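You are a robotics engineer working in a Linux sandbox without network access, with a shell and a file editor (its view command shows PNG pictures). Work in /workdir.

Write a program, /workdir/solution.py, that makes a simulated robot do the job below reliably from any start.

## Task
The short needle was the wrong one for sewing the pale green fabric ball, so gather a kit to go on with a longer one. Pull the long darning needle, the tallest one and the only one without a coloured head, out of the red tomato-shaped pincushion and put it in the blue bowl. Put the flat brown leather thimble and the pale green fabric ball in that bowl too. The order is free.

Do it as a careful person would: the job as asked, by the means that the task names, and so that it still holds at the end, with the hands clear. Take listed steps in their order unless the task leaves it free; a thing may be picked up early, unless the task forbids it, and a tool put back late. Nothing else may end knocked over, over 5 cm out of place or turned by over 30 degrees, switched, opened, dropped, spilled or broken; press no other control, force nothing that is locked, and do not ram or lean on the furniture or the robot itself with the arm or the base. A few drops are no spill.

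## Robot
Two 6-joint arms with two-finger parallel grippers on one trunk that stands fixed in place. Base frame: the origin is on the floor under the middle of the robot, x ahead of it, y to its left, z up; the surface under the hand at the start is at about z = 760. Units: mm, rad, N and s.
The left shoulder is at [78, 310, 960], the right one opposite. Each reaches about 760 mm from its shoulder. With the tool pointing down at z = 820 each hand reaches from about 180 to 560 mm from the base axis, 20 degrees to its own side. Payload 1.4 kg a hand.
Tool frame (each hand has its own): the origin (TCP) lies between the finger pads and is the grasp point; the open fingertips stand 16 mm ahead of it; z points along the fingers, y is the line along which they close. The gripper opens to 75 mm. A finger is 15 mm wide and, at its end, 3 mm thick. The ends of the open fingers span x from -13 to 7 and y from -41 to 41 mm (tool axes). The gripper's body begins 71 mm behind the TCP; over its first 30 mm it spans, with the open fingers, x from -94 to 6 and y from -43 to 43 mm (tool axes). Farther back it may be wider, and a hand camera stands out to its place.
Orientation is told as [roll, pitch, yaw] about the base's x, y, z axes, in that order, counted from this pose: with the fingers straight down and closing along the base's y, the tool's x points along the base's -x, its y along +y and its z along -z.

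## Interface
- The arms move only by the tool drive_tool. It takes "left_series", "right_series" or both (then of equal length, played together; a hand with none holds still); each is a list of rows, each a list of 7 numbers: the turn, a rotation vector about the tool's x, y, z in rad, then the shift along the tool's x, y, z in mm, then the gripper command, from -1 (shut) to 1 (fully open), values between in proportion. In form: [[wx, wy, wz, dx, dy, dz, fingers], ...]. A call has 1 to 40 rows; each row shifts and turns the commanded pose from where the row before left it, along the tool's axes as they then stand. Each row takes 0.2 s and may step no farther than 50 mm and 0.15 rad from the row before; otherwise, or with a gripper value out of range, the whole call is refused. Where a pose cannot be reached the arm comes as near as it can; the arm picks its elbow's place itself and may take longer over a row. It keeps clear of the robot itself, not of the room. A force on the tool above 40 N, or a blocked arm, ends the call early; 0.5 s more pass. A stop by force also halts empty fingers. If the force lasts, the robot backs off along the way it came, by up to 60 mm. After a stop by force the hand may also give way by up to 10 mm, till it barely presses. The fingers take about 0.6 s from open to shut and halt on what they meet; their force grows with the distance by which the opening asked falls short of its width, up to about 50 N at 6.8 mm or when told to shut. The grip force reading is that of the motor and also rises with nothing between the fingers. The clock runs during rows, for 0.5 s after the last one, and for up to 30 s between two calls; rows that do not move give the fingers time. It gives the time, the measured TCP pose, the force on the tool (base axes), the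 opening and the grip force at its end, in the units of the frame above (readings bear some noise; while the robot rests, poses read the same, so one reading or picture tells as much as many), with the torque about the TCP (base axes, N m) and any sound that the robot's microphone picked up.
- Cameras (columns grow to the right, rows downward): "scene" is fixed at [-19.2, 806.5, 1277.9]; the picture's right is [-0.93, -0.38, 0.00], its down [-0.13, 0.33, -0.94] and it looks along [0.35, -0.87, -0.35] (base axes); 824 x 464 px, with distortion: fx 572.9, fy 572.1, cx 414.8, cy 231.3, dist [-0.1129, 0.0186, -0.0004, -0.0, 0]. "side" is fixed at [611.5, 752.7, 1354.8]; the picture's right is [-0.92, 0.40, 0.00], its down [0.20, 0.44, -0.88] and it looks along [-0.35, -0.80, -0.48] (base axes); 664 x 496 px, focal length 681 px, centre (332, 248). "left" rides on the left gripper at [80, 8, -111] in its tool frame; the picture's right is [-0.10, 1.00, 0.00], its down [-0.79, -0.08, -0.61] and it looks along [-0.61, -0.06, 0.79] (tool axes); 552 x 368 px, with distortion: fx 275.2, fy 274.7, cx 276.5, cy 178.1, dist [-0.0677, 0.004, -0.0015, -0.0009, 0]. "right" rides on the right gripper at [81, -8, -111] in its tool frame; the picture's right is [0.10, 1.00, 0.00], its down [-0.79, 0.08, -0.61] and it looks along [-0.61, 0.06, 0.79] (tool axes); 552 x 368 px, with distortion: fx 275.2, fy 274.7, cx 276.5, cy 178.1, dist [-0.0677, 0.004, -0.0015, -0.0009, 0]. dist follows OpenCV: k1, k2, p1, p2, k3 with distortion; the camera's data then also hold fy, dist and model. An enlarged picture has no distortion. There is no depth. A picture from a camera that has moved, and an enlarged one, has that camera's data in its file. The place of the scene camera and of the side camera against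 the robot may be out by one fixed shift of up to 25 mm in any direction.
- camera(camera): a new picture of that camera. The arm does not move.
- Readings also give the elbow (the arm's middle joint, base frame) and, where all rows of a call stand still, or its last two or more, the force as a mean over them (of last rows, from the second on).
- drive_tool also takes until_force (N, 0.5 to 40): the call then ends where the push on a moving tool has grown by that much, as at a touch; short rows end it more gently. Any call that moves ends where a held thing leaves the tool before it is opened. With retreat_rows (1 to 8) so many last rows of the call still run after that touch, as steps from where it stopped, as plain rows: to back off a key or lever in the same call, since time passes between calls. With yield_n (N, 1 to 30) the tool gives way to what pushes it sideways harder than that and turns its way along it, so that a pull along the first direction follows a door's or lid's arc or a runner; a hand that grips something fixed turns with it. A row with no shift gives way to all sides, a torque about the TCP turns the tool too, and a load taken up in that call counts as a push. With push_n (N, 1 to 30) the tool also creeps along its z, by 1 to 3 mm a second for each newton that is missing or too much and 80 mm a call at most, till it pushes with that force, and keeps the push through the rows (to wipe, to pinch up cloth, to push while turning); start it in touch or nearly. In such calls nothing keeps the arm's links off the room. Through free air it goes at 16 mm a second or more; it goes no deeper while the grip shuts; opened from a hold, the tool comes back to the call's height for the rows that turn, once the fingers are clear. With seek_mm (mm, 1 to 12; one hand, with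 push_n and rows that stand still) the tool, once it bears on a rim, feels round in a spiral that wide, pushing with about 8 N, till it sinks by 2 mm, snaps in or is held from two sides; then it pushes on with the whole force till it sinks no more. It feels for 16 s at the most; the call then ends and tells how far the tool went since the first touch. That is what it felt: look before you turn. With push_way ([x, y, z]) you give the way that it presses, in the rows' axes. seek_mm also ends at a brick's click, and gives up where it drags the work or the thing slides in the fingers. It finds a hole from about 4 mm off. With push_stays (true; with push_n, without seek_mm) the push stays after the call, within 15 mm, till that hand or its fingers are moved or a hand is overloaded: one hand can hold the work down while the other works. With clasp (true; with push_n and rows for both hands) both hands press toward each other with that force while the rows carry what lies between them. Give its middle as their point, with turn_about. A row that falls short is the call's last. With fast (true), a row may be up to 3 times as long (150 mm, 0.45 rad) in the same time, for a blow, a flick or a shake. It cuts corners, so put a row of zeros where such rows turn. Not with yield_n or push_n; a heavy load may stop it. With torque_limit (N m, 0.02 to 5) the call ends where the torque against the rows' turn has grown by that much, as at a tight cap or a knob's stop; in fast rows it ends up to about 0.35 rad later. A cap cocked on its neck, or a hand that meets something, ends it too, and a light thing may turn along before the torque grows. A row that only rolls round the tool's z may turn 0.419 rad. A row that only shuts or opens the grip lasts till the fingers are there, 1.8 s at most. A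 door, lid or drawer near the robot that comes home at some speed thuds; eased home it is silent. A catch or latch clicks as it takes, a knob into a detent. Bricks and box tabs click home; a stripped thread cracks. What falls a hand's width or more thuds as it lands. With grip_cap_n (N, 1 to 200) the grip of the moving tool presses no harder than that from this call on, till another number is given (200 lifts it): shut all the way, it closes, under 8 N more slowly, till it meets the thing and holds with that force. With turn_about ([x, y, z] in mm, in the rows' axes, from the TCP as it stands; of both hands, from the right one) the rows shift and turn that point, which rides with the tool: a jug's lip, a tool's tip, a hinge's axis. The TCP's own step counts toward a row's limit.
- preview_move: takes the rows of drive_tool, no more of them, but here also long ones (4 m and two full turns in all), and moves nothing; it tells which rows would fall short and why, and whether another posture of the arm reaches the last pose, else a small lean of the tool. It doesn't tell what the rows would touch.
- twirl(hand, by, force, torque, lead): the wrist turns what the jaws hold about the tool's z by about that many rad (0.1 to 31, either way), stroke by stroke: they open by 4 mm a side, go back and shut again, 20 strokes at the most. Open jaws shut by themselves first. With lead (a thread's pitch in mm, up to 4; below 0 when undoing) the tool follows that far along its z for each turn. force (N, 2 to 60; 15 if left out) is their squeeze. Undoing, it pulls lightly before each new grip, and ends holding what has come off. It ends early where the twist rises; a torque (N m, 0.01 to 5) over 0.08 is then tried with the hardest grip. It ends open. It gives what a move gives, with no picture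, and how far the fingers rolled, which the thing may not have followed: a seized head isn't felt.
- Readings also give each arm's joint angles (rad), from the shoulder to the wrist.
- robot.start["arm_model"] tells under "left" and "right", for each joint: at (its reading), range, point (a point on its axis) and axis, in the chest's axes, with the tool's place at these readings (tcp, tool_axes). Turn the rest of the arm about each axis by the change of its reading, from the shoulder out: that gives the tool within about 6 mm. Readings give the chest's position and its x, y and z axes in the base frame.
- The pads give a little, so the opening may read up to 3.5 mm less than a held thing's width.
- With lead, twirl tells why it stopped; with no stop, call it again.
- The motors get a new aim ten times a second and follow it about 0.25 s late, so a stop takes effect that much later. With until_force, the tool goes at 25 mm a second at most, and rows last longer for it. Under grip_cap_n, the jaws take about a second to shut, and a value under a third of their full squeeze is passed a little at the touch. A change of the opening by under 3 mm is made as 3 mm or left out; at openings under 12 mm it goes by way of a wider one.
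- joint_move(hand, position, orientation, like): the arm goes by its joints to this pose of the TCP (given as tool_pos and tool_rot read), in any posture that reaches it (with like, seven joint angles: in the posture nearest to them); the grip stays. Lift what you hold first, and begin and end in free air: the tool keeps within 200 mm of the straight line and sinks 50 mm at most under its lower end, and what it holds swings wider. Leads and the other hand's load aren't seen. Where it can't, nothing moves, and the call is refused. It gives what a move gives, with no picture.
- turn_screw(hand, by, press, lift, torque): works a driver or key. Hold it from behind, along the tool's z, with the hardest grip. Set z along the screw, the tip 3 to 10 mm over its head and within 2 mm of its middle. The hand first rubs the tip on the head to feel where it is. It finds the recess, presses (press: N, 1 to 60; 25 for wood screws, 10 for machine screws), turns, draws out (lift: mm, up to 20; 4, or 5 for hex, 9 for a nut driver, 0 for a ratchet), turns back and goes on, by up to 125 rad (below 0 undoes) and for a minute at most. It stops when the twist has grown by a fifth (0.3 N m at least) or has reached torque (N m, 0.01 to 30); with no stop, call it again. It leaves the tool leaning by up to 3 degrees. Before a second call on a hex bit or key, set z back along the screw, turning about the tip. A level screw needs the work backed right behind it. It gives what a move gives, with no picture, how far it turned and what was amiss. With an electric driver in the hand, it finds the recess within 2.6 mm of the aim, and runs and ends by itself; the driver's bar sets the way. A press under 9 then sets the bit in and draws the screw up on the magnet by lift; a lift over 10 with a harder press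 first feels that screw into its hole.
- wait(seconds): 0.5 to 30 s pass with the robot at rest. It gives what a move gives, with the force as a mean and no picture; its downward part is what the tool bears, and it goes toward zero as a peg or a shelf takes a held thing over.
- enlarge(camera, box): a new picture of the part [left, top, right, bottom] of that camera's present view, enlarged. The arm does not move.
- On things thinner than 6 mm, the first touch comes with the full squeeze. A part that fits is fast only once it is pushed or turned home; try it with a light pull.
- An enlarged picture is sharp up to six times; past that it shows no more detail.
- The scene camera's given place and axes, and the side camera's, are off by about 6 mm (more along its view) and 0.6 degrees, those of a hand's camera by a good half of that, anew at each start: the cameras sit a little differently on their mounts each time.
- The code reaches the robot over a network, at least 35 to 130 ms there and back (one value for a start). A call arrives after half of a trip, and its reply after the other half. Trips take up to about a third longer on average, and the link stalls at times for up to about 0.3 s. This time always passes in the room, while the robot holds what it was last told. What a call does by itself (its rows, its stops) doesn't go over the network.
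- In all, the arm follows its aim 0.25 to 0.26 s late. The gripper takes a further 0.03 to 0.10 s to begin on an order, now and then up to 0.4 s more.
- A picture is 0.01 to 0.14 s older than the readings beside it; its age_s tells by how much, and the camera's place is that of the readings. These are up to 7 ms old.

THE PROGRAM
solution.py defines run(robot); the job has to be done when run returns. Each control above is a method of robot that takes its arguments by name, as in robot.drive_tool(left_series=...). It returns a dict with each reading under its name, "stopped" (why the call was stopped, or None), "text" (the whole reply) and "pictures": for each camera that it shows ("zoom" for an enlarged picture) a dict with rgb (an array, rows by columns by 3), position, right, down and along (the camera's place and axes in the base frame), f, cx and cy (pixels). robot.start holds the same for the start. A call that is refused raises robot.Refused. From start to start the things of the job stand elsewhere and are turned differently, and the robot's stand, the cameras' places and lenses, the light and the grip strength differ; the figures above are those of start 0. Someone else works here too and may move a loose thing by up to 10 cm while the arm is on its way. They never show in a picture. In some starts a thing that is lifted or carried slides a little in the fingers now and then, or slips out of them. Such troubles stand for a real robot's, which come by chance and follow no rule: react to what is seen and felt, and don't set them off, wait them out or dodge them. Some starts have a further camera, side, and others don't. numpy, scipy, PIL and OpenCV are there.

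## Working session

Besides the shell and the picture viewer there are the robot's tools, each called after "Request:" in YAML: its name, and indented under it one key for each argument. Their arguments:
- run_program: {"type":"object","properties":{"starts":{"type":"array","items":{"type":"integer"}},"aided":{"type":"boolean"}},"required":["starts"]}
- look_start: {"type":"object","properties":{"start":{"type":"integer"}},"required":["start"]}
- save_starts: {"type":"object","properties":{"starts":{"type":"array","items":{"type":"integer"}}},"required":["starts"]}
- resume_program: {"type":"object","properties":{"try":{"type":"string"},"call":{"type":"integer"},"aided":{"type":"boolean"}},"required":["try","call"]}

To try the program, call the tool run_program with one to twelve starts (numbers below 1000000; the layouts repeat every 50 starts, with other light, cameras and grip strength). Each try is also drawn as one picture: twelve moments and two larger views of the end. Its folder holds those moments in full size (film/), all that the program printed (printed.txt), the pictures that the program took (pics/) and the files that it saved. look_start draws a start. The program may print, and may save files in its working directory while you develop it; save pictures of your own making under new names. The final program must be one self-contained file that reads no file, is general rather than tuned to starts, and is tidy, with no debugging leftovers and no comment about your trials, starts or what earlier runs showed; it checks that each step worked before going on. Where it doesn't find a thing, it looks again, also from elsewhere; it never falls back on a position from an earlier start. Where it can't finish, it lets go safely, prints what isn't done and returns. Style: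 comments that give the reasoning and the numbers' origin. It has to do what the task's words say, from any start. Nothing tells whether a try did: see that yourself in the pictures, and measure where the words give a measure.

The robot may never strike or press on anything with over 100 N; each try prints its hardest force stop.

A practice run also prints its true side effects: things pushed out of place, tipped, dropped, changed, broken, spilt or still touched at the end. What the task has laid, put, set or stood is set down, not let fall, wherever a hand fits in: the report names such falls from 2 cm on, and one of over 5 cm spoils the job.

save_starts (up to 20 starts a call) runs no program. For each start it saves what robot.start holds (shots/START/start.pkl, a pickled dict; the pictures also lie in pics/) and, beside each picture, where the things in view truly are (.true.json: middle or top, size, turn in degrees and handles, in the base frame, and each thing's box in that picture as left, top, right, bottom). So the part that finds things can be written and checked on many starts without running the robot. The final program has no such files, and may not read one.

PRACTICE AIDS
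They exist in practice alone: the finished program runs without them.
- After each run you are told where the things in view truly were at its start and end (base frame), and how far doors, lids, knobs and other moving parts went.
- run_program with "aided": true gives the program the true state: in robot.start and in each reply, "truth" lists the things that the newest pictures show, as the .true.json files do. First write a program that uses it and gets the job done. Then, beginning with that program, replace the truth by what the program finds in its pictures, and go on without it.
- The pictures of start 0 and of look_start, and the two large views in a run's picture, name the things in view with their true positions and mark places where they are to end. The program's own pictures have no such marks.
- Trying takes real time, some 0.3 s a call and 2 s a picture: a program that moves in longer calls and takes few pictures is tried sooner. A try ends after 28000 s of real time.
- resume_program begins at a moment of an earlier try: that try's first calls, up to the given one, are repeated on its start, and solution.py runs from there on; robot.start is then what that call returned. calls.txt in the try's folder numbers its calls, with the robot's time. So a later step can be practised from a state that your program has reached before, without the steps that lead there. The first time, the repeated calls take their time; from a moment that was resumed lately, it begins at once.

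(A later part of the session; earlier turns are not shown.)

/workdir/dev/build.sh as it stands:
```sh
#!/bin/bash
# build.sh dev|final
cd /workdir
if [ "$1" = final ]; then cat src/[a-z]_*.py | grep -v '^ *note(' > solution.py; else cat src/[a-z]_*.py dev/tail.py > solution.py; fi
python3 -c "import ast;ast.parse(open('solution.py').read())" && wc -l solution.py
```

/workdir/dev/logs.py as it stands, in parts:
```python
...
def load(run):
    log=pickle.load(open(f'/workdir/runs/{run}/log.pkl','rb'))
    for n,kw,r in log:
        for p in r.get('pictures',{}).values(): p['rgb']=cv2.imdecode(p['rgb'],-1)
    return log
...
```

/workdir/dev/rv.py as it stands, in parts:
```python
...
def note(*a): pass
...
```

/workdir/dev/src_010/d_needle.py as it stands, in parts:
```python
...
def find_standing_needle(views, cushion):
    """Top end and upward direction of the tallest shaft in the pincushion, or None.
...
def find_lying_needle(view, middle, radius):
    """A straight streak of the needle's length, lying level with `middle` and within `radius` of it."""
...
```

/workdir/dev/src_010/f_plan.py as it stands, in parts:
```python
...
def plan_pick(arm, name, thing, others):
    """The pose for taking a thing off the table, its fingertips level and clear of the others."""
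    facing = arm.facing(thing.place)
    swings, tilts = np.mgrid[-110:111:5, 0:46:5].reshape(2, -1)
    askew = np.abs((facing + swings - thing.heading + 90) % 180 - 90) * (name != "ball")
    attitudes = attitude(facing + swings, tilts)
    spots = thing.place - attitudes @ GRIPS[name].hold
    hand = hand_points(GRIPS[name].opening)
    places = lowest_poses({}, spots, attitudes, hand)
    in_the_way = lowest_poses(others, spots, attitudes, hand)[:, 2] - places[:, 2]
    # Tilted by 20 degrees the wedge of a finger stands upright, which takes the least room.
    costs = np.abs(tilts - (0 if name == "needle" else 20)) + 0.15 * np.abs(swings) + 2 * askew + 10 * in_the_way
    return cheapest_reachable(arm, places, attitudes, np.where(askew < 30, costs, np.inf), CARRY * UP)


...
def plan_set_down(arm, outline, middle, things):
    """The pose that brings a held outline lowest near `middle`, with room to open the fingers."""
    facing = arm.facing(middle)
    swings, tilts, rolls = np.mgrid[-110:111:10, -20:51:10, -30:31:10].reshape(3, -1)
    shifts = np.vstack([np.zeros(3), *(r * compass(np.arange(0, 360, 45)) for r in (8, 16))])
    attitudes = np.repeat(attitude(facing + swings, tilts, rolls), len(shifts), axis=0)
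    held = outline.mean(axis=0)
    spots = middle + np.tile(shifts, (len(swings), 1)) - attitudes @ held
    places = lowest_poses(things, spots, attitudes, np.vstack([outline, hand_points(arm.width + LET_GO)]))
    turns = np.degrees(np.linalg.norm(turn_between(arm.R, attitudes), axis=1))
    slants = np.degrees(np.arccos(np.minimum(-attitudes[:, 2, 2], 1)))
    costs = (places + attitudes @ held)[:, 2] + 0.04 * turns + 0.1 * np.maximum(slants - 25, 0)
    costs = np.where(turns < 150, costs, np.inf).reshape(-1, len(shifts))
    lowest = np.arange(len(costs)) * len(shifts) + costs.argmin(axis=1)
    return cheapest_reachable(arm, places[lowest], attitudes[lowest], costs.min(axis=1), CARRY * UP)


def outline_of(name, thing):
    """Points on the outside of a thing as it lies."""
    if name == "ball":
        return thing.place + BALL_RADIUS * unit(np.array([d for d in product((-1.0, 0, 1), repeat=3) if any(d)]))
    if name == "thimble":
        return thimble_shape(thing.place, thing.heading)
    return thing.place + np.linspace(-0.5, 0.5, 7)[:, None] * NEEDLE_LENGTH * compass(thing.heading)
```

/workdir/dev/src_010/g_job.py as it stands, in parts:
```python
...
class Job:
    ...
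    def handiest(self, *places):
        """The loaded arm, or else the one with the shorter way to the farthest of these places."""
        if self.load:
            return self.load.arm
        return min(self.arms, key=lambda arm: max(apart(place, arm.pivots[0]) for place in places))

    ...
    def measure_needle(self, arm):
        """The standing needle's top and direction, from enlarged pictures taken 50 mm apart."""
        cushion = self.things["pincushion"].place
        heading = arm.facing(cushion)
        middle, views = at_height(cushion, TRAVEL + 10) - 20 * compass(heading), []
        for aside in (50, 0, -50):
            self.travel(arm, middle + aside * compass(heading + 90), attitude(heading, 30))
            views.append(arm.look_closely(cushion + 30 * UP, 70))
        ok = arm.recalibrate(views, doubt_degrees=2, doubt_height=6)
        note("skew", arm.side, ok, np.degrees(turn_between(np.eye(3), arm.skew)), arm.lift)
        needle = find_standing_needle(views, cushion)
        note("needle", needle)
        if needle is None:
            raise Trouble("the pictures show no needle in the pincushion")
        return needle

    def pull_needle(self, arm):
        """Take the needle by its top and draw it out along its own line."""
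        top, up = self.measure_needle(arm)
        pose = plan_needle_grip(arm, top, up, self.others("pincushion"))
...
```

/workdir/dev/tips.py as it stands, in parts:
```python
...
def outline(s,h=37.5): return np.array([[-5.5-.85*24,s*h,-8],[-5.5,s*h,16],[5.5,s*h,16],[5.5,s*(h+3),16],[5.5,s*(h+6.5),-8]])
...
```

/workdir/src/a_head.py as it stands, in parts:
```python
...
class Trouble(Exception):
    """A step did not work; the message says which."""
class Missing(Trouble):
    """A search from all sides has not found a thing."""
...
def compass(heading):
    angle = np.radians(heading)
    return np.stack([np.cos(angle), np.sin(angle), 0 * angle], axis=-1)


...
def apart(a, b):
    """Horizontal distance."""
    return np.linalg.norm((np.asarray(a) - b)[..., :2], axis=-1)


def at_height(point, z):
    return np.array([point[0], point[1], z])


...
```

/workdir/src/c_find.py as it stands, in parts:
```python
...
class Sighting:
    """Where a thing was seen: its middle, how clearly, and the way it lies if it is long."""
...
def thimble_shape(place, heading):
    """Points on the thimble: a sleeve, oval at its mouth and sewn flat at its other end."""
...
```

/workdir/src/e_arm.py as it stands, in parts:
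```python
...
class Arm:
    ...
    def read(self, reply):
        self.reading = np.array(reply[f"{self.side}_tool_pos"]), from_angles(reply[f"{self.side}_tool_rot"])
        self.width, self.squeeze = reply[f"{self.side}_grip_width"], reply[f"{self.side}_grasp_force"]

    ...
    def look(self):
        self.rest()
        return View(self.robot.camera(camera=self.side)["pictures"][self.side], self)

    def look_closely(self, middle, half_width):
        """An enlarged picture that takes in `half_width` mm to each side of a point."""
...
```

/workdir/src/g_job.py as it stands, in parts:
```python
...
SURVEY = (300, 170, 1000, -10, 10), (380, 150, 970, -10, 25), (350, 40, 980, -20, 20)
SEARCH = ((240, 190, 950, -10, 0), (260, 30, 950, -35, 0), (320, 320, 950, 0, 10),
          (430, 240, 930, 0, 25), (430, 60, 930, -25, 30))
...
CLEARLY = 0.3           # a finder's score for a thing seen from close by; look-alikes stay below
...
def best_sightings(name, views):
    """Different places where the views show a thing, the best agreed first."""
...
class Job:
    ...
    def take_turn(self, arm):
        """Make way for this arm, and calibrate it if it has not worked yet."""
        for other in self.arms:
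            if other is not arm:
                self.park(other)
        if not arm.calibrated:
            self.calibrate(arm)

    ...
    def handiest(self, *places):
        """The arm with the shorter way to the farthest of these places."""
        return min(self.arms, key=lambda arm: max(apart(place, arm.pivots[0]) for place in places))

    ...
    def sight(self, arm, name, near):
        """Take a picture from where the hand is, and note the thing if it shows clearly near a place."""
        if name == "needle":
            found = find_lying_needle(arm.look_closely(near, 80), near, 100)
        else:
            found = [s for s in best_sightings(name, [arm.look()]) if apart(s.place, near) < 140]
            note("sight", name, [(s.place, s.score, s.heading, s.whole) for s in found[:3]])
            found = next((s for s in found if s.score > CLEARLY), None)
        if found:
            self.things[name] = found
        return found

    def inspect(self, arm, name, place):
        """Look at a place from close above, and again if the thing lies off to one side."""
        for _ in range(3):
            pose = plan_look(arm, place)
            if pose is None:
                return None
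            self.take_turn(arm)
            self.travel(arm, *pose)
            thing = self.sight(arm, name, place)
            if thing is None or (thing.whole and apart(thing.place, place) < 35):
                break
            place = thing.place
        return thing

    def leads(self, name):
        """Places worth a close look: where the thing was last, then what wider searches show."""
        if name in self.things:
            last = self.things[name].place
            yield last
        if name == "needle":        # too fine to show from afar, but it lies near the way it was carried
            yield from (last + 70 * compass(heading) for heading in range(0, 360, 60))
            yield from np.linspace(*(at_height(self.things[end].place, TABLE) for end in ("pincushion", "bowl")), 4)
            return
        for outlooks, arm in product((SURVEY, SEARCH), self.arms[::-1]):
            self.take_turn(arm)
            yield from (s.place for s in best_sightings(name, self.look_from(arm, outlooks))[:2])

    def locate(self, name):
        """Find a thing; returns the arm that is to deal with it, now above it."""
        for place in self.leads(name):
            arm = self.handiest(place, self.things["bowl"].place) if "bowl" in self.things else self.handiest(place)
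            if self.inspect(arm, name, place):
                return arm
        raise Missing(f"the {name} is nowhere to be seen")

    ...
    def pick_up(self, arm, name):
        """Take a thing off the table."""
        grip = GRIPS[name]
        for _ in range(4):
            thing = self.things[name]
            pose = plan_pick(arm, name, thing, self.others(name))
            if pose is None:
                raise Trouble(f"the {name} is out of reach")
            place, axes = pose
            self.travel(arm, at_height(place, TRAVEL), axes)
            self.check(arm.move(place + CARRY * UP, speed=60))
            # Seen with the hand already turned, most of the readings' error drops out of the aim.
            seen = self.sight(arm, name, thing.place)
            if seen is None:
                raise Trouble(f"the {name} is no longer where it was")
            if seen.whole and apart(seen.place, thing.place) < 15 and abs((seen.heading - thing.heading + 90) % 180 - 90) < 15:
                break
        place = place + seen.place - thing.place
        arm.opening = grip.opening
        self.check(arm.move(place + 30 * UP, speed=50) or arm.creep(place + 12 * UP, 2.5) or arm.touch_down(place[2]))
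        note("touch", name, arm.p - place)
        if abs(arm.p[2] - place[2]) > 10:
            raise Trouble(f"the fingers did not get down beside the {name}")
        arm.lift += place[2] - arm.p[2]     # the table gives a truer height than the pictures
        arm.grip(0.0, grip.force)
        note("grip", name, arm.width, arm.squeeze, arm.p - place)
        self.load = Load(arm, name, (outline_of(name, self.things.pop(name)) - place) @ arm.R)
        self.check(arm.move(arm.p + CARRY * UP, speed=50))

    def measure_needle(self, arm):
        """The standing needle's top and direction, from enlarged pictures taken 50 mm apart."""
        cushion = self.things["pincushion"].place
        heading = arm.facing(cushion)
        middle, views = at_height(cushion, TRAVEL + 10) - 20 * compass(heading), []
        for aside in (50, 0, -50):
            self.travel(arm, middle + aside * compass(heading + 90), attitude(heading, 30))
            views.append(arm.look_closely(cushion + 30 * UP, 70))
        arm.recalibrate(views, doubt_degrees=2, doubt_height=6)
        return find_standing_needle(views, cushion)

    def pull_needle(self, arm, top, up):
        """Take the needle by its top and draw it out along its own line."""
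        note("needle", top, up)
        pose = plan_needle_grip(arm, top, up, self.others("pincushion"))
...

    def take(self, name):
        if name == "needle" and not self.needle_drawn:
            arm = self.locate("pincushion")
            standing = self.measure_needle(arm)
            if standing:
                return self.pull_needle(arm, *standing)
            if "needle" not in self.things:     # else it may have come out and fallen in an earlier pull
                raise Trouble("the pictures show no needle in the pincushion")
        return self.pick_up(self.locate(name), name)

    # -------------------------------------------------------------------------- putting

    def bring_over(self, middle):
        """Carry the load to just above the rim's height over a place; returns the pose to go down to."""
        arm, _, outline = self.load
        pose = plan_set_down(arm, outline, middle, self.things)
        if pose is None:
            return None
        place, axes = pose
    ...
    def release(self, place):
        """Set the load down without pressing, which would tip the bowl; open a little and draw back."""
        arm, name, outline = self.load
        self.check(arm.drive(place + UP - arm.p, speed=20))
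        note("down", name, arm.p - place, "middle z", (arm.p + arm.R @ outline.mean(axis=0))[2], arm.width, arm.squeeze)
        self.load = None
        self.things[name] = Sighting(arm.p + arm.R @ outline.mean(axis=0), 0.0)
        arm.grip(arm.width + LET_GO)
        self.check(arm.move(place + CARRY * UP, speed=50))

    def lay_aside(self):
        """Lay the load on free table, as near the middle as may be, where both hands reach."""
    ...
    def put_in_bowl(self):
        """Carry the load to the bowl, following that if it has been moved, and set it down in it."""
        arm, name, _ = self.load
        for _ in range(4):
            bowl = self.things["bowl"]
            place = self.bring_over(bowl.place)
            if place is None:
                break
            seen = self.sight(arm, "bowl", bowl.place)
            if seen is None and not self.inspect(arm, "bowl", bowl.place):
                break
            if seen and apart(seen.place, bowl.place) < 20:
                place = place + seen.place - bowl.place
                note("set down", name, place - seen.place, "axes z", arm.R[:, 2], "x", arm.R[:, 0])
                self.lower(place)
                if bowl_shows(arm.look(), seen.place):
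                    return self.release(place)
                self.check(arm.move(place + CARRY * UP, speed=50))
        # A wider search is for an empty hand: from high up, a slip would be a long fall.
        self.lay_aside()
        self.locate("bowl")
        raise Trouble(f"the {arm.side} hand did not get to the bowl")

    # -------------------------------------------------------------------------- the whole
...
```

```bash
cd /workdir && cp -r src dev/src_012 && python3 - <<'E'
s=open('src/g_job.py').read()
s=s.replace('''        if name == "needle":
            found = find_lying_needle(arm.look_closely(near, 80), near, 100)
        else:
            found = [s for s in best_sightings(name, [arm.look()]) if apart(s.place, near) < 140]
            note("sight", name, [(s.place, s.score, s.heading, s.whole) for s in found[:3]])
            found = next((s for s in found if s.score > CLEARLY), None)
''','''        found = [s for s in best_sightings(name, [arm.look()]) if apart(s.place, near) < 140]
        note("sight", name, [(s.place, s.score, s.heading, s.whole) for s in found[:3]])
        found = next((s for s in found if s.score > CLEARLY), None)
''')
a=s.index('        if name in self.things:\n            last'); b=s.index('            self.take_turn(arm)\n            yield from (s.place')
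s=s[:a]+'''        if name in self.things:
            yield self.things[name].place
        for outlooks, arm in product((SURVEY, SEARCH), [self.load.arm] if self.load else self.arms[::-1]):
'''+s[b:]
s=s.replace('''        """The arm with the shorter way to the farthest of these places."""
''','''        """The loaded arm, or else the one with the shorter way to the farthest of these places."""
        if self.load:
            return self.load.arm
''')
a=s.index('    def take(self, name):'); b=s.index('    # -------------------------------------------------------------------------- putting')
s=s[:a]+'''    def take(self, name):
        if name != "needle":
            self.pick_up(self.locate(name), name)
        elif self.needle_drawn:
            raise Missing("the needle has fallen, and is too thin to be pinched off the table")
        else:
            self.pull_needle(self.locate("pincushion"))

'''+s[b:]
s=s.replace('''        return find_standing_needle(views, cushion)

    def pull_needle(self, arm, top, up):
        """Take the needle by its top and draw it out along its own line."""
''','''        needle = find_standing_needle(views, cushion)
        if needle is None:
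            raise Trouble("the pictures show no needle in the pincushion")
        return needle

    def pull_needle(self, arm):
        """Take the needle by its top and draw it out along its own line."""
        top, up = self.measure_needle(arm)
''')
s=s.replace('''            if place is None:
                break
            seen = self.sight(arm, "bowl", bowl.place)
            if seen is None and not self.inspect(arm, "bowl", bowl.place):
                break
            if seen and apart(seen.place, bowl.place) < 20:''','''            if place is None:
                self.lay_aside()
                raise Trouble(f"the {arm.side} hand does not reach the bowl")
            seen = self.sight(arm, "bowl", bowl.place)
            if seen is None:
                self.locate("bowl")
            elif apart(seen.place, bowl.place) < 20:''')
s=s.replace('''        # A wider search is for an empty hand: from high up, a slip would be a long fall.
        self.lay_aside()
        self.locate("bowl")
        raise Trouble(f"the {arm.side} hand did not get to the bowl")
''','''        raise Trouble("the bowl does not stay in its place")
''')
s=s.replace('''                break
        place = place + seen.place - thing.place
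''','''                break
        else:
            raise Trouble(f"the pictures disagree on where the {name} lies")
        place = place + seen.place - thing.place
''')
s=s.replace("self.things[name] = Sighting(arm.p + arm.R @ outline.mean(axis=0), 0.0)","self.things[name] = Sighting(at_height(arm.p + arm.R @ outline.mean(axis=0), TABLE + BULK[name][1]), 0.0)")
open('src/g_job.py','w').write(s)
s=open('src/f_plan.py').read()
s=s.replace("    swings, tilts, rolls = np.mgrid[-110:111:10, -20:51:10, -30:31:10].reshape(3, -1)\n","    # With more roll than this, a light thing may stay lying on the lower finger.\n    swings, tilts, rolls = np.mgrid[-110:111:10, -20:51:10, -16:17:8].reshape(3, -1)\n")
s=s.replace('np.abs(tilts - (0 if name == "needle" else 20))','np.abs(tilts - 20)')
s=s.replace('''    if name == "thimble":
        return thimble_shape(thing.place, thing.heading)
    return thing.place + np.linspace(-0.5, 0.5, 7)[:, None] * NEEDLE_LENGTH * compass(thing.heading)
''','''    return thimble_shape(thing.place, thing.heading)
''')
open('src/f_plan.py','w').write(s)
E
dev/build.sh dev
```

```text
1292 solution.py
```

Request:
run_program:
  starts: [14,15,16,17,18,19,20,21,22,23,24,25]
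  aided: true

```text
start 14: the program ran to its end; ended at 182 s after 121 calls; force stops 0; side effects: none; picture: runs/018_start14/film.png
truly, at the start (base frame, mm): scrap bowl middle [334.0, -21.0, 782.0], turned 178.0 degrees; leather thimble middle [495.0, -249.0, 766.0], turned 113.0 degrees; fabric ball middle [380.0, -180.0, 775.0], turned -90.0 degrees; pot of finished beads middle [630.0, 415.0, 790.0], turned 10.0 degrees; finished fabric bead middle [630.0, 415.0, 777.0], turned -90.0 degrees; finished fabric bead middle [630.0, 443.0, 777.0], turned -90.0 degrees; finished fabric bead middle [630.0, 386.0, 777.0], turned -90.0 degrees; finished fabric bead middle [655.0, 429.0, 777.0], turned -90.0 degrees; finished fabric bead middle [655.0, 400.0, 777.0], turned -90.0 degrees; bail of the pot of finished beads middle [680.0, 424.0, 822.0], turned to -0.0 degrees (shut 0.0, open 165.0); sewing box lid middle [691.0, -331.0, 813.0], turned to -0.0 degrees (shut 0.0, open 93.0); pincushion middle [520.0, 100.0, 782.0], turned 90.0 degrees
truly, at the end (base frame, mm): long darning needle middle [340.0, -33.0, 767.0], turned -142.0 degrees; scrap bowl middle [339.0, -22.0, 782.0], turned -172.0 degrees; leather thimble middle [332.0, -23.0, 774.0], turned 111.0 degrees; fabric ball middle [358.0, -23.0, 783.0], turned -112.0 degrees; glass-headed pin middle [495.0, 112.0, 802.0], turned -18.0 degrees; pot of finished beads middle [630.0, 415.0, 790.0], turned 10.0 degrees; glass-headed pin middle [500.0, 93.0, 804.0], turned 33.0 degrees; pincushion middle [518.0, 104.0, 782.0], turned 93.0 degrees; glass-headed pin middle [515.0, 81.0, 802.0], turned 84.0 degrees; glass-headed pin middle [532.0, 90.0, 804.0], turned 136.0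 degrees
truly, parts that move: bail of the pot of finished beads turns from 0 (shut) to 165 (open) degrees: -0 at the start, -0 to -0 on the way, -0 at the end; sewing box lid turns from 0 (shut) to 93 (open) degrees: -0 at the start, -0 to -0 on the way, -0 at the end; second drawer of the notions chest slides from 0 (shut) to 140 (open) mm: 0 at the start, 0 to 0 on the way, 0 at the end; bail of the small aluminium pot turns from 0 (shut) to 165 (open) degrees: -0 at the start, -0 to -0 on the way, -0 at the end; third drawer of the notions chest slides from 0 (shut) to 140 (open) mm: 0 at the start, 0 to 0 on the way, 0 at the end
All three things are in the bowl.

start 15: the program ran to its end; ended at 191 s after 121 calls; force stops 0; side effects: none; picture: runs/018_start15/film.png
truly, at the start (base frame, mm): long darning needle middle [583.0, 119.0, 811.0], turned -124.0 degrees; scrap bowl middle [377.0, -20.0, 782.0], turned -34.0 degrees; leather thimble middle [436.0, -251.0, 766.0], turned -115.0 degrees; fabric ball middle [430.0, -180.0, 775.0], turned -90.0 degrees; pincushion middle [570.0, 100.0, 782.0], turned 90.0 degrees; pot of finished beads middle [680.0, 415.0, 790.0], turned 10.0 degrees; finished fabric bead middle [680.0, 415.0, 777.0], turned -90.0 degrees
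truly, at the end (base frame, mm): long darning needle middle [369.0, -18.0, 767.0], turned -134.0 degrees; scrap bowl middle [378.0, -20.0, 782.0], turned -33.0 degrees; leather thimble middle [371.0, -30.0, 774.0], turned -125.0 degrees; fabric ball middle [395.0, 0.0, 786.0], turned -64.0 degrees; glass-headed pin middle [545.0, 113.0, 802.0], turned -20.0 degrees; glass-headed pin middle [549.0, 95.0, 804.0], turned 32.0 degrees
truly, parts that move: sewing box lid turns from 0 (shut) to 93 (open) degrees: -0 at the start, -0 to -0 on the way, -0 at the end
All three things are in the bowl.

start 16: the program ran to its end; ended at 329 s after 221 calls; force stops 0; side effects: none; picture: runs/018_start16/film.png
truly, at the start (base frame, mm): long darning needle middle [533.0, 169.0, 811.0], turned -124.0 degrees; scrap bowl middle [443.0, 0.0, 782.0], turned 88.0 degrees; leather thimble middle [369.0, -204.0, 766.0], turned 172.0 degrees; fabric ball middle [380.0, -130.0, 775.0], turned -90.0 degrees; pot of finished beads middle [630.0, 465.0, 790.0], turned 10.0 degrees; finished fabric bead middle [630.0, 465.0, 777.0], turned -90.0 degrees; finished fabric bead middle [630.0, 493.0, 777.0], turned -90.0 degrees; finished fabric bead middle [655.0, 451.0, 777.0], turned -90.0 degrees; finished fabric bead middle [655.0, 479.0, 777.0], turned -90.0 degrees; bail of the pot of finished beads middle [680.0, 474.0, 822.0], turned to -0.0 degrees (shut 0.0, open 165.0); pincushion middle [520.0, 150.0, 782.0], turned 90.0 degrees
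truly, at the end (base frame, mm): long darning needle middle [538.0, 168.0, 811.0], turned -128.0 degrees; scrap bowl middle [443.0, 0.0, 782.0], turned 88.0 degrees; leather thimble middle [439.0, 3.0, 773.0], turned 179.0 degrees; fabric ball middle [425.0, -20.0, 783.0], turned -20.0 degrees; glass-headed pin middle [502.0, 161.0, 802.0], turned -28.0 degrees; glass-headed pin middle [519.0, 170.0, 804.0], turned -78.0 degrees; glass-headed pin middle [504.0, 142.0, 804.0], turned 23.0 degrees; glass-headed pin middle [517.0, 127.0, 802.0], turned 74.0 degrees; pincushion middle [523.0, 150.0, 782.0], turned 84.0 degrees; glass-headed pin middle [546.0, 149.0, 802.0], turned 178.0 degrees; pot of finished beads middle [630.0, 465.0, 790.0], turned 10.0 degrees; glass-headed pin middle [535.0, 134.0, 804.0], turned 126.0 degrees
truly, parts that move: bail of the pot of finished beads turns from 0 (shut) to 165 (open) degrees: -0 at the start, -0 to -0 on the way, -0 at the end; sewing box lid turns from 0 (shut) to 93 (open) degrees: -0 at the start, -0 to -0 on the way, -0 at the end
needle, attempt 1: the needle is not in the fingers
needle, attempt 2: the needle is not in the fingers
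needle, attempt 3: the needle is not in the fingers
needle, attempt 4: the needle is not in the fingers
needle, attempt 5: the needle is not in the fingers
needle, attempt 6: the needle is not in the fingers
Not in the bowl: needle.

start 17: the program ran to its end; ended at 181 s after 120 calls; force stops 0; side effects: none; picture: runs/018_start17/film.png
truly, at the start (base frame, mm): scrap bowl middle [439.0, -1.0, 782.0], turned -6.0 degrees; leather thimble middle [465.0, -137.0, 766.0], turned -145.0 degrees; fabric ball middle [380.0, -130.0, 775.0], turned -90.0 degrees; pot of finished beads middle [630.0, 465.0, 790.0], turned 10.0 degrees; finished fabric bead middle [630.0, 436.0, 777.0], turned -90.0 degrees; finished fabric bead middle [630.0, 465.0, 777.0], turned -90.0 degrees; finished fabric bead middle [630.0, 493.0, 777.0], turned -90.0 degrees; pincushion middle [520.0, 150.0, 782.0], turned 90.0 degrees; finished fabric bead middle [655.0, 450.0, 777.0], turned -90.0 degrees; finished fabric bead middle [655.0, 479.0, 777.0], turned -90.0 degrees; bail of the pot of finished beads middle [680.0, 474.0, 822.0], turned to -0.0 degrees (shut 0.0, open 165.0)
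truly, at the end (base frame, mm): long darning needle middle [442.0, 5.0, 767.0], turned -113.0 degrees; scrap bowl middle [442.0, 1.0, 782.0], turned -1.0 degrees; leather thimble middle [434.0, 4.0, 774.0], turned -144.0 degrees; fabric ball middle [461.0, -7.0, 783.0], turned -107.0 degrees; glass-headed pin middle [494.0, 164.0, 802.0], turned -18.0 degrees; glass-headed pin middle [499.0, 145.0, 804.0], turned 33.0 degrees; pincushion middle [516.0, 156.0, 782.0], turned 93.0 degrees; glass-headed pin middle [539.0, 159.0, 802.0], turned -173.0 degrees; glass-headed pin middle [514.0, 133.0, 802.0], turned 85.0 degrees; glass-headed pin middle [530.0, 142.0, 804.0], turned 136.0 degrees
truly, parts that move: bail of the pot of finished beads turns from 0 (shut) to 165 (open) degrees: -0 at the start, -0 to -0 on the way, -0 at the end; sewing box lid turns from 0 (shut) to 93 (open) degrees: -0 at the start, -0 to -0 on the way, -0 at the end
All three things are in the bowl.

start 18: the program ran to its end; ended at 185 s after 122 calls; force stops 0; side effects: none; picture: runs/018_start18/film.png
truly, at the start (base frame, mm): long darning needle middle [483.0, 219.0, 811.0], turned -124.0 degrees; scrap bowl middle [327.0, 133.0, 782.0], turned -2.0 degrees; leather thimble middle [430.0, -155.0, 766.0], turned -93.0 degrees; fabric ball middle [330.0, -80.0, 775.0], turned -90.0 degrees; glass-headed pin middle [448.0, 209.0, 802.0], turned -21.0 degrees; glass-headed pin middle [452.0, 190.0, 804.0], turned 30.0 degrees; glass-headed pin middle [466.0, 177.0, 802.0], turned 81.0 degrees; glass-headed pin middle [484.0, 185.0, 804.0], turned 133.0 degrees; glass-headed pin middle [493.0, 202.0, 802.0], turned -176.0 degrees; pincushion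 middle [470.0, 200.0, 782.0], turned 90.0 degrees; stray fabric scrap middle [634.0, 41.0, 766.0], its own corners [[628.0, 55.0, 766.0], [627.0, 33.0, 766.0], [639.0, 32.0, 766.0], [640.0, 43.0, 766.0]], 100% lying open; frosted craft mat middle [685.0, 150.0, 765.0], turned -90.0 degrees; pot of finished beads middle [580.0, 515.0, 790.0], turned 10.0 degrees; finished fabric bead middle [555.0, 529.0, 777.0], turned -90.0 degrees; finished fabric bead middle [580.0, 515.0, 777.0], turned -90.0 degrees; finished fabric bead middle [605.0, 501.0, 777.0], turned -90.0 degrees
truly, at the end (base frame, mm): long darning needle middle [339.0, 117.0, 767.0], turned -150.0 degrees; scrap bowl middle [328.0, 136.0, 782.0], turned -8.0 degrees; leather thimble middle [332.0, 121.0, 775.0], turned -95.0 degrees; fabric ball middle [323.0, 161.0, 783.0], turned -49.0 degrees; glass-headed pin middle [446.0, 210.0, 802.0], turned -20.0 degrees; glass-headed pin middle [462.0, 221.0, 804.0], turned -71.0 degrees; glass-headed pin middle [451.0, 191.0, 804.0], turned 32.0 degrees; glass-headed pin middle [466.0, 178.0, 802.0], turned 83.0 degrees; glass-headed pin middle [492.0, 204.0, 802.0], turned -174.0 degrees; pincushion middle [469.0, 202.0, 782.0], turned 92.0 degrees; glass-headed pin middle [483.0, 187.0, 804.0], turned 134.0 degrees; thread spool middle [568.0, -590.0, 797.0], turned -90.0 degrees; top drawer of the notions chest middle [681.0, -410.0, 945.0], slid to 0.0 (shut 0.0, open 140.0); second drawer of the notions chest middle [681.0, -410.0, 889.0], slid to 0.0 (shut 0.0, open 140.0); lid of the recipe box middle [696.0, -396.0, 1001.0], turned to -0.0 degrees (shut 0.0, open 110.0); flat box for recipe sheets middle [698.0, -396.0, 994.0], turned -90.0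 degrees
truly, parts that move: top drawer of the notions chest slides from 0 (shut) to 140 (open) mm: 0 at the start, 0 to 0 on the way, 0 at the end; second drawer of the notions chest slides from 0 (shut) to 140 (open) mm: 0 at the start, 0 to 0 on the way, 0 at the end; lid of the recipe box turns from 0 (shut) to 110 (open) degrees: -0 at the start, -0 to -0 on the way, -0 at the end; bail of the pot of finished beads turns from 0 (shut) to 165 (open) degrees: -0 at the start, -0 to -0 on the way, -0 at the end; sewing box lid turns from 0 (shut) to 93 (open) degrees: -0 at the start, -0 to -0 on the way, -0 at the end
All three things are in the bowl.

start 19: the program ran to its end; ended at 182 s after 123 calls; force stops 0; side effects: none; picture: runs/018_start19/film.png
truly, at the start (base frame, mm): scrap bowl middle [437.0, -16.0, 782.0], turned 157.0 degrees; leather thimble middle [368.0, -225.0, 766.0], turned 113.0 degrees; fabric ball middle [380.0, -130.0, 775.0], turned -90.0 degrees; pot of finished beads middle [630.0, 465.0, 790.0], turned 10.0 degrees; finished fabric bead middle [630.0, 436.0, 777.0], turned -90.0 degrees; finished fabric bead middle [630.0, 465.0, 777.0], turned -90.0 degrees; finished fabric bead middle [630.0, 493.0, 777.0], turned -90.0 degrees; pincushion middle [520.0, 150.0, 782.0], turned 90.0 degrees; finished fabric bead middle [655.0, 450.0, 777.0], turned -90.0 degrees; finished fabric bead middle [655.0, 479.0, 777.0], turned -90.0 degrees; bail of the pot of finished beads middle [680.0, 474.0, 822.0], turned to -0.0 degrees (shut 0.0, open 165.0)
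truly, at the end (base frame, mm): long darning needle middle [437.0, -18.0, 767.0], turned -121.0 degrees; scrap bowl middle [439.0, -16.0, 782.0], turned 160.0 degrees; leather thimble middle [429.0, -11.0, 774.0], turned 129.0 degrees; fabric ball middle [461.0, -8.0, 783.0], turned -126.0 degrees; glass-headed pin middle [498.0, 143.0, 804.0], turned 35.0 degrees; pincushion middle [515.0, 154.0, 782.0], turned 95.0 degrees; glass-headed pin middle [513.0, 131.0, 802.0], turned 86.0 degrees; glass-headed pin middle [530.0, 141.0, 804.0], turned 138.0 degrees
truly, parts that move: bail of the pot of finished beads turns from 0 (shut) to 165 (open) degrees: -0 at the start, -0 to -0 on the way, -0 at the end; sewing box lid turns from 0 (shut) to 93 (open) degrees: -0 at the start, -0 to -0 on the way, -0 at the end; top drawer of the notions chest slides from 0 (shut) to 140 (open) mm: 0 at the start, 0 to 0 on the way, 0 at the end; second drawer of the notions chest slides from 0 (shut) to 140 (open) mm: 0 at the start, 0 to 0 on the way, 0 at the end
All three things are in the bowl.

start 20: the program ran to its end; ended at 310 s after 208 calls; force stops 0; side effects: none; picture: runs/018_start20/film.png
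truly, at the start (base frame, mm): scrap bowl middle [364.0, 32.0, 782.0], turned -166.0 degrees; leather thimble middle [443.0, -231.0, 766.0], turned -128.0 degrees; fabric ball middle [380.0, -130.0, 775.0], turned -90.0 degrees; finished fabric bead middle [605.0, 479.0, 777.0], turned -90.0 degrees; pot of finished beads middle [630.0, 465.0, 790.0], turned 10.0 degrees; finished fabric bead middle [630.0, 436.0, 777.0], turned -90.0 degrees; finished fabric bead middle [630.0, 465.0, 777.0], turned -90.0 degrees; finished fabric bead middle [630.0, 493.0, 777.0], turned -90.0 degrees; pincushion middle [520.0, 150.0, 782.0], turned 90.0 degrees; finished fabric bead middle [655.0, 450.0, 777.0], turned -90.0 degrees; finished fabric bead middle [655.0, 479.0, 777.0], turned -90.0 degrees; bail of the pot of finished beads middle [680.0, 474.0, 822.0], turned to -0.0 degrees (shut 0.0, open 165.0); sewing box lid middle [691.0, -281.0, 813.0], turned to -0.0 degrees (shut 0.0, open 93.0)
truly, at the end (base frame, mm): long darning needle middle [371.0, 30.0, 767.0], turned -128.0 degrees; scrap bowl middle [371.0, 32.0, 782.0], turned -153.0 degrees; leather thimble middle [443.0, -231.0, 766.0], turned -128.0 degrees; fabric ball middle [380.0, -130.0, 775.0], turned -90.0 degrees; glass-headed pin middle [490.0, 163.0, 802.0], turned -17.0 degrees; glass-headed pin middle [506.0, 175.0, 804.0], turned -69.0 degrees; glass-headed pin middle [496.0, 145.0, 804.0], turned 34.0 degrees; pincushion middle [513.0, 156.0, 782.0], turned 94.0 degrees; glass-headed pin middle [536.0, 159.0, 802.0], turned -172.0 degrees; glass-headed pin middle [511.0, 133.0, 802.0], turned 85.0 degrees; glass-headed pin middle [528.0, 142.0, 804.0], turned 137.0 degrees; finished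 fabric bead middle [605.0, 479.0, 777.0], turned -90.0 degrees; pot of finished beads middle [630.0, 465.0, 790.0], turned 10.0 degrees
truly, parts that move: bail of the pot of finished beads turns from 0 (shut) to 165 (open) degrees: -0 at the start, -0 to -0 on the way, -0 at the end; sewing box lid turns from 0 (shut) to 93 (open) degrees: -0 at the start, -0 to -0 on the way, -0 at the end; second drawer of the notions chest slides from 0 (shut) to 140 (open) mm: 0 at the start, 0 to 0 on the way, 0 at the end; third drawer of the notions chest slides from 0 (shut) to 140 (open) mm: 0 at the start, 0 to 0 on the way, 0 at the end; top drawer of the notions chest slides from 0 (shut) to 140 (open) mm: 0 at the start, 0 to 0 on the way, 0 at the end; bottom drawer of the notions chest slides from 0 (shut) to 140 (open) mm: 0 at the start, 0 to 0 on the way, 0 at the end
thimble, attempt 1: the fingers did not get down beside the thimble
thimble, attempt 2: the fingers did not get down beside the thimble
thimble, attempt 3: the fingers did not get down beside the thimble
thimble, attempt 4: the fingers did not get down beside the thimble
thimble, attempt 5: the fingers did not get down beside the thimble
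thimble, attempt 6: the fingers did not get down beside the thimble
ball, attempt 1: the fingers did not get down beside the ball
ball, attempt 2: the fingers did not get down beside the ball
ball, attempt 3: the fingers did not get down beside the ball
ball, attempt 4: the fingers did not get down beside the ball
ball, attempt 5: the fingers did not get down beside the ball
ball, attempt 6: the fingers did not get down beside the ball
Not in the bowl: thimble, ball.

start 21: the program ran to its end; ended at 211 s after 133 calls; force stops 0; side effects: none; picture: runs/018_start21/film.png
truly, at the start (base frame, mm): long darning needle middle [533.0, 119.0, 811.0], turned -124.0 degrees; scrap bowl middle [359.0, -30.0, 782.0], turned 22.0 degrees; leather thimble middle [450.0, -314.0, 766.0], turned 60.0 degrees; fabric ball middle [380.0, -180.0, 775.0], turned -90.0 degrees; finished fabric bead middle [605.0, 429.0, 777.0], turned -90.0 degrees; pot of finished beads middle [630.0, 415.0, 790.0], turned 10.0 degrees; finished fabric bead middle [630.0, 415.0, 777.0], turned -90.0 degrees; finished fabric bead middle [630.0, 443.0, 777.0], turned -90.0 degrees; finished fabric bead middle [630.0, 386.0, 777.0], turned -90.0 degrees; sewing box lid middle [691.0, -331.0, 813.0], turned to -0.0 degrees (shut 0.0, open 93.0); finished fabric bead middle [655.0, 429.0, 777.0], turned -90.0 degrees; finished fabric bead middle [655.0, 400.0, 777.0], turned -90.0 degrees; bail of the pot of finished beads middle [680.0, 424.0, 822.0], turned to -0.0 degrees (shut 0.0, open 165.0); pincushion middle [520.0, 100.0, 782.0], turned 90.0 degrees; sewing box middle [692.0, -331.0, 785.0], turned -91.0 degrees; stray fabric scrap middle [684.0, -59.0, 766.0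], its own corners [[678.0, -45.0, 766.0], [677.0, -67.0, 766.0], [689.0, -68.0, 766.0], [690.0, -57.0, 766.0]], 100% lying open
truly, at the end (base frame, mm): long darning needle middle [366.0, -31.0, 767.0], turned -138.0 degrees; scrap bowl middle [360.0, -29.0, 782.0], turned 20.0 degrees; leather thimble middle [376.0, -26.0, 772.0], turned 57.0 degrees; fabric ball middle [336.0, -31.0, 783.0], turned -110.0 degrees; finished fabric bead middle [605.0, 429.0, 777.0], turned -90.0 degrees; pot of finished beads middle [630.0, 415.0, 790.0], turned 10.0 degrees; finished fabric bead middle [630.0, 415.0, 777.0], turned -90.0 degrees; glass-headed pin middle [498.0, 96.0, 804.0], turned 33.0 degrees; finished fabric bead middle [630.0, 443.0, 777.0], turned -90.0 degrees; pincushion middle [516.0, 107.0, 782.0], turned 93.0 degrees; glass-headed pin middle [513.0, 84.0, 802.0], turned 84.0 degrees; glass-headed pin middle [530.0, 93.0, 804.0], turned 136.0 degrees; bail of the pot of finished beads middle [680.0, 424.0, 822.0], turned to -0.0 degrees (shut 0.0, open 165.0)
truly, parts that move: sewing box lid turns from 0 (shut) to 93 (open) degrees: -0 at the start, -0 to -0 on the way, -0 at the end; bail of the pot of finished beads turns from 0 (shut) to 165 (open) degrees: -0 at the start, -0 to -0 on the way, -0 at the end; second drawer of the notions chest slides from 0 (shut) to 140 (open) mm: 0 at the start, 0 to 0 on the way, 0 at the end; top drawer of the notions chest slides from 0 (shut) to 140 (open) mm: 0 at the start, 0 to 0 on the way, 0 at the end; third drawer of the notions chest slides from 0 (shut) to 140 (open) mm: 0 at the start, 0 to 0 on the way, 0 at the end; bottom drawer of the notions chest slides from 0 (shut) to 140 (open) mm: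 0 at the start, 0 to 0 on the way, 0 at the end; lid of the recipe box turns from 0 (shut) to 110 (open) degrees: -0 at the start, -0 to -0 on the way, -0 at the end
thimble, attempt 1: the thimble is not in the fingers
All three things are in the bowl.

start 22: the program ran to its end; ended at 191 s after 124 calls; force stops 0; side effects: none; picture: runs/018_start22/film.png
truly, at the start (base frame, mm): scrap bowl middle [458.0, -13.0, 782.0], turned 57.0 degrees; leather thimble middle [538.0, -209.0, 766.0], turned 175.0 degrees; fabric ball middle [430.0, -130.0, 775.0], turned -90.0 degrees; finished fabric bead middle [655.0, 479.0, 777.0], turned -90.0 degrees
truly, at the end (base frame, mm): long darning needle middle [458.0, -23.0, 767.0], turned -115.0 degrees; scrap bowl middle [458.0, -16.0, 782.0], turned 58.0 degrees; leather thimble middle [452.0, -23.0, 774.0], turned 178.0 degrees; fabric ball middle [467.0, 9.0, 783.0], turned 116.0 degrees; glass-headed pin middle [549.0, 142.0, 804.0], turned 35.0 degrees; pincushion middle [566.0, 154.0, 782.0], turned 95.0 degrees; glass-headed pin middle [564.0, 131.0, 802.0], turned 86.0 degrees; glass-headed pin middle [588.0, 158.0, 802.0], turned -171.0 degrees; glass-headed pin middle [580.0, 140.0, 804.0], turned 138.0 degrees; finished fabric bead middle [655.0, 479.0, 777.0], turned -90.0 degrees
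truly, parts that move: sewing box lid turns from 0 (shut) to 93 (open) degrees: -0 at the start, -0 to -0 on the way, -0 at the end
All three things are in the bowl.

start 23: the program ran to its end; ended at 173 s after 118 calls; force stops 0; side effects: none; picture: runs/018_start23/film.png
truly, at the start (base frame, mm): scrap bowl middle [326.0, 58.0, 782.0], turned 145.0 degrees; leather thimble middle [410.0, -194.0, 766.0], turned 59.0 degrees; fabric ball middle [380.0, -80.0, 775.0], turned -90.0 degrees; pot of finished beads middle [630.0, 515.0, 790.0], turned 10.0 degrees; pincushion middle [520.0, 200.0, 782.0], turned 90.0 degrees; finished fabric bead middle [630.0, 515.0, 777.0], turned -90.0 degrees; finished fabric bead middle [630.0, 543.0, 777.0], turned -90.0 degrees; sewing box lid middle [692.0, -231.0, 813.0], turned to -0.0 degrees (shut 0.0, open 93.0)
truly, at the end (base frame, mm): long darning needle middle [330.0, 54.0, 767.0], turned -144.0 degrees; scrap bowl middle [328.0, 57.0, 782.0], turned 151.0 degrees; leather thimble middle [333.0, 67.0, 774.0], turned 56.0 degrees; fabric ball middle [308.0, 39.0, 787.0], turned -46.0 degrees; glass-headed pin middle [494.0, 210.0, 802.0], turned -17.0 degrees; glass-headed pin middle [500.0, 192.0, 804.0], turned 34.0 degrees; glass-headed pin middle [515.0, 180.0, 802.0], turned 86.0 degrees; pincushion middle [517.0, 203.0, 782.0], turned 94.0 degrees; glass-headed pin middle [540.0, 207.0, 802.0], turned -171.0 degrees; glass-headed pin middle [531.0, 190.0, 804.0], turned 137.0 degrees; thread spool middle [618.0, -590.0, 797.0], turned -90.0 degrees
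truly, parts that move: sewing box lid turns from 0 (shut) to 93 (open) degrees: -0 at the start, -0 to -0 on the way, -0 at the end; second drawer of the notions chest slides from 0 (shut) to 140 (open) mm: 0 at the start, 0 to 0 on the way, 0 at the end; top drawer of the notions chest slides from 0 (shut) to 140 (open) mm: 0 at the start, 0 to 0 on the way, 0 at the end; third drawer of the notions chest slides from 0 (shut) to 140 (open) mm: 0 at the start, 0 to 0 on the way, 0 at the end
All three things are in the bowl.

start 24: the program ran to its end; ended at 191 s after 127 calls; force stops 0; side effects: none; picture: runs/018_start24/film.png
truly, at the start (base frame, mm): long darning needle middle [483.0, 119.0, 811.0], turned -124.0 degrees; scrap bowl middle [439.0, -66.0, 782.0], turned 172.0 degrees; leather thimble middle [337.0, -289.0, 766.0], turned -66.0 degrees; fabric ball middle [330.0, -180.0, 775.0], turned -90.0 degrees; pot of finished beads middle [580.0, 415.0, 790.0], turned 10.0 degrees; finished fabric bead middle [580.0, 415.0, 777.0], turned -90.0 degrees; finished fabric bead middle [580.0, 386.0, 777.0], turned -90.0 degrees; finished fabric bead middle [580.0, 443.0, 777.0], turned -90.0 degrees; bail of the pot of finished beads middle [630.0, 424.0, 822.0], turned to -0.0 degrees (shut 0.0, open 165.0); finished fabric bead middle [605.0, 401.0, 777.0], turned -90.0 degrees; finished fabric bead middle [605.0, 429.0, 777.0], turned -90.0 degrees; sewing box lid middle [641.0, -331.0, 813.0], turned to -0.0 degrees (shut 0.0, open 93.0); sewing box middle [642.0, -331.0, 785.0], turned -91.0 degrees; pincushion middle [470.0, 100.0, 782.0], turned 90.0 degrees; stray fabric scrap middle [634.0, -59.0, 766.0], its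 own corners [[628.0, -45.0, 766.0], [627.0, -67.0, 766.0], [639.0, -68.0, 766.0], [640.0, -57.0, 766.0]], 100% lying open; fabric scrap middle [680.0, -126.0, 766.0], its own corners [[677.0, -121.0, 766.0], [675.0, -131.0, 766.0], [682.0, -134.0, 766.0], [685.0, -120.0, 767.0]], 100% lying open
truly, at the end (base frame, mm): long darning needle middle [449.0, -71.0, 767.0], turned -137.0 degrees; scrap bowl middle [442.0, -67.0, 782.0], turned 179.0 degrees; leather thimble middle [455.0, -65.0, 775.0], turned 13.0 degrees; fabric ball middle [418.0, -74.0, 785.0], turned -79.0 degrees; pot of finished beads middle [580.0, 415.0, 790.0], turned 10.0 degrees; bail of the pot of finished beads middle [630.0, 424.0, 822.0], turned to -0.0 degrees (shut 0.0, open 165.0); pincushion middle [466.0, 106.0, 782.0], turned 92.0 degrees; glass-headed pin middle [463.0, 83.0, 802.0], turned 83.0 degrees; glass-headed pin middle [480.0, 91.0, 804.0], turned 135.0 degrees; sewing box lid middle [641.0, -331.0, 813.0], turned to -0.0 degrees (shut 0.0, open 93.0); top drawer of the notions chest middle [681.0, -510.0, 945.0], slid to 0.0 (shut 0.0, open 140.0); sewing box middle [642.0, -331.0, 785.0], turned -91.0 degrees; second drawer of the notions chest middle [681.0, -510.0, 889.0], slid to 0.0 (shut 0.0, open 140.0)
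truly, parts that move: bail of the pot of finished beads turns from 0 (shut) to 165 (open) degrees: -0 at the start, -0 to -0 on the way, -0 at the end; sewing box lid turns from 0 (shut) to 93 (open) degrees: -0 at the start, -0 to -0 on the way, -0 at the end; top drawer of the notions chest slides from 0 (shut) to 140 (open) mm: 0 at the start, 0 to 0 on the way, 0 at the end; lid of the recipe box turns from 0 (shut) to 110 (open) degrees: -0 at the start, -0 to -0 on the way, -0 at the end; second drawer of the notions chest slides from 0 (shut) to 140 (open) mm: 0 at the start, 0 to 0 on the way, 0 at the end; third drawer of the notions chest slides from 0 (shut) to 140 (open) mm: 0 at the start, 0 to 0 on the way, 0 at the end; bottom drawer of the notions chest slides from 0 (shut) to 140 (open) mm: 0 at the start, 0 to 0 on the way, 0 at the end
All three things are in the bowl.

start 25: the program ran to its end; ended at 195 s after 130 calls; force stops 0; side effects: darning needle is still touched; picture: runs/018_start25/film.png
truly, at the start (base frame, mm): scrap bowl middle [393.0, 75.0, 782.0], turned 71.0 degrees; leather thimble middle [416.0, -75.0, 766.0], turned -173.0 degrees; fabric ball middle [380.0, -130.0, 775.0], turned -90.0 degrees; finished fabric bead middle [605.0, 451.0, 777.0], turned -90.0 degrees; finished fabric bead middle [605.0, 479.0, 777.0], turned -90.0 degrees; pincushion middle [520.0, 150.0, 782.0], turned 90.0 degrees; pot of finished beads middle [630.0, 465.0, 790.0], turned 10.0 degrees; finished fabric bead middle [630.0, 465.0, 777.0], turned -90.0 degrees; finished fabric bead middle [630.0, 436.0, 777.0], turned -90.0 degrees; finished fabric bead middle [630.0, 493.0, 777.0], turned -90.0 degrees
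truly, at the end (base frame, mm): long darning needle middle [247.0, 436.0, 985.0], turned 176.0 degrees; scrap bowl middle [399.0, 74.0, 782.0], turned 82.0 degrees; leather thimble middle [401.0, 68.0, 773.0], turned -179.0 degrees; fabric ball middle [412.0, 92.0, 783.0], turned -68.0 degrees; glass-headed pin middle [493.0, 163.0, 802.0], turned -18.0 degrees; glass-headed pin middle [509.0, 174.0, 804.0], turned -70.0 degrees; glass-headed pin middle [499.0, 144.0, 804.0], turned 33.0 degrees; finished fabric bead middle [605.0, 451.0, 777.0], turned -90.0 degrees; pincushion middle [516.0, 155.0, 782.0], turned 93.0 degrees; glass-headed pin middle [539.0, 158.0, 802.0], turned -173.0 degrees; glass-headed pin middle [513.0, 132.0, 802.0], turned 84.0 degrees; finished fabric bead middle [605.0, 479.0, 777.0], turned -90.0 degrees; glass-headed pin middle [530.0, 141.0, 804.0], turned 136.0 degrees; pot of finished beads middle [630.0, 465.0, 790.0], turned 10.0 degrees; finished fabric bead middle [630.0, 465.0, 777.0], turned -90.0 degrees; finished fabric bead middle [630.0, 493.0, 777.0], turned -90.0 degrees
truly, parts that move: sewing box lid turns from 0 (shut) to 93 (open) degrees: -0 at the start, -0 to -0 on the way, -0 at the end
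needle, attempt 1: it does not show in the bowl
needle, attempt 2: the needle has fallen, and is too thin to be pinched off the table
needle, attempt 3: the needle has fallen, and is too thin to be pinched off the table
Not in the bowl: needle.
```

```bash
cd /workdir && echo 16; grep -vE 'survey|sight' runs/018_start16/notes.txt | head -22 | cut -c1-130; echo 20; grep -E 'skew|offset|touch' runs/018_start20/notes.txt | head -10| cut -c1-130; echo 25;  grep -vE 'survey' runs/018_start25/notes.txt | head -22 | cut -c1-130; echo 21; grep -E 'thimble|sound|!!' runs/018_start21/notes.txt | cut -c1-130
```

```text
16
[10] skew left True [-5.2 -2.7 -0. ] 8.43
[10] offset [ 1.  -1.2  4.5]
[23] skew left True [-4.2 -3.5 -1.3] 4.34
[23] needle [535.3 183.9 837. ] [0.2 0.3 0.9]
[27] shaft 0.90 [ 4.4 -4.7  2.2] tilt 44.57 2.93
[30] at needle [0.8 0.4 0.5]
[31] squeeze 45.50 45.00
[34] in hand 0.11
[34] TROUBLE needle the needle is not in the fingers
[46] skew left True [-4.  -3.5 -1.6] 3.07
[46] needle [537.1 182.7 837. ] [0.2 0.3 0.9]
[50] shaft 0.94 [ 3.9 -4.2  2. ] tilt 43.74 4.14
[52] at needle [-0.7  0.4 -0.4]
[53] squeeze 40.30 45.00
[56] in hand 0.10
[56] TROUBLE needle the needle is not in the fingers
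[68] skew left True [-3.9 -3.4 -1.6] 2.79
[68] needle [538.6 181.9 837. ] [0.2 0.2 0.9]
[72] shaft 0.92 [ 4.4 -4.7  2.2] tilt 43.10 4.93
[74] at needle [0.1 0.6 0.2]
[75] squeeze 45.60 45.00
[78] in hand 0.09
20
[10] skew left True [ 3.5  1.6 -3.8] 0.77
[10] offset [-3.2 -1.4  1.3]
[23] skew left True [ 2.8  1.8 -2.1] 3.38
[59] skew right True [-3.5  0.3  2.1] 6.18
[59] offset [-2.6  4.5  2.7]
[71] touch thimble [ 1.4  0.4 12.4]
[83] touch thimble [ 0.8 -0.5 12.6]
[95] touch thimble [ 0.  -0.2 12.5]
[107] touch thimble [ 0.3 -1.  12.1]
[119] touch thimble [-0.   0.4 12.3]
25
[10] skew left True [ 2.6  1.5 -2. ] 0.58
[10] offset [-1.8 -0.2 -1.4]
[14] sight pincushion (([521.5 148.1 782. ] 1.12 0.00 True))
[23] skew left True [ 2.2  1.8 -1. ] 3.49
[23] needle [545.6 172.3 845.5] [0.2 0.3 0.9]
[27] shaft 1.00 [-2.4  2.9 -1.2] tilt 44.53 14.35
[30] at needle [ 1.   0.2 -0.1]
[31] squeeze 49.60 41.00
[34] in hand 0.96
[34] pulled [4.4 3.4 2.8] 50.20 True
[38] sight bowl (([394.  68. 803.] 0.98 0.00 True))
[38] set down needle [15.5 13.9 -8.4] axes z [-0.  -0.2 -1. ] x [-0.8 -0.6  0.2]
[42] bowl shows 125 1.00
[43] down needle [ 1.2 -0.4  4.8] middle z 784.65 0.00 49.60
[48] sight bowl (([398.  62. 803.] 0.94 0.00 True))
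[50] TROUBLE needle it does not show in the bowl
[53] sight bowl (([398.  64. 803.] 0.95 0.00 True))
[55] TROUBLE needle the needle has fallen, and is too thin to be pinched off the table
[58] sight bowl (([398.  64. 803.] 0.95 0.00 True))
[60] TROUBLE needle the needle has fallen, and is too thin to be pinched off the table
[70] skew right True [-1.3 -2.   1.7] 0.93
[70] offset [-1.2 -0.   8.4]
21
[11] survey thimble (([ 461.6 -305.4  766. ] 0.95) ([723.1 423.9 766. ] 0.44))
[60] survey thimble (([ 473.6 -322.9  766. ] 0.97) ([ 387.5 -169.2  766. ] 0.11) ([369.9  63.9 766. ] 0.11))
[63] sight thimble (([ 465.2 -327.3  766. ] 0.93 60.66 True))
[67] sight thimble (([ 461.7 -327.3  766. ] 0.72 57.69 True))
[71] touch thimble [ 0.4 -0.6  5.3]
[72] grip thimble 18.50 18.70 [ 1.4 -0.7 -0.5]
[73] !! stopped in row 5 (right hand): the held thing left the tool; the commanded  ()
[73] TROUBLE thimble the thimble is not in the fingers
[77] sight thimble (([ 454.9 -323.5  766. ] 0.88 59.42 True))
[81] sight thimble (([ 453.7 -323.8  766. ] 0.75 58.87 True))
[85] touch thimble [-0.   0.5  0.3]
[86] grip thimble 18.90 18.50 [-0.5  0.6 -1.4]
[90] set down thimble [ -0.7  -0.5 -19.6] axes z [ 0.2  0.3 -0.9] x [-0.6 -0.7 -0.3]
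[95] down thimble [1.2 2.2 4.9] middle z 777.30 18.90 18.30
[103] in bowl thimble 838.94
```

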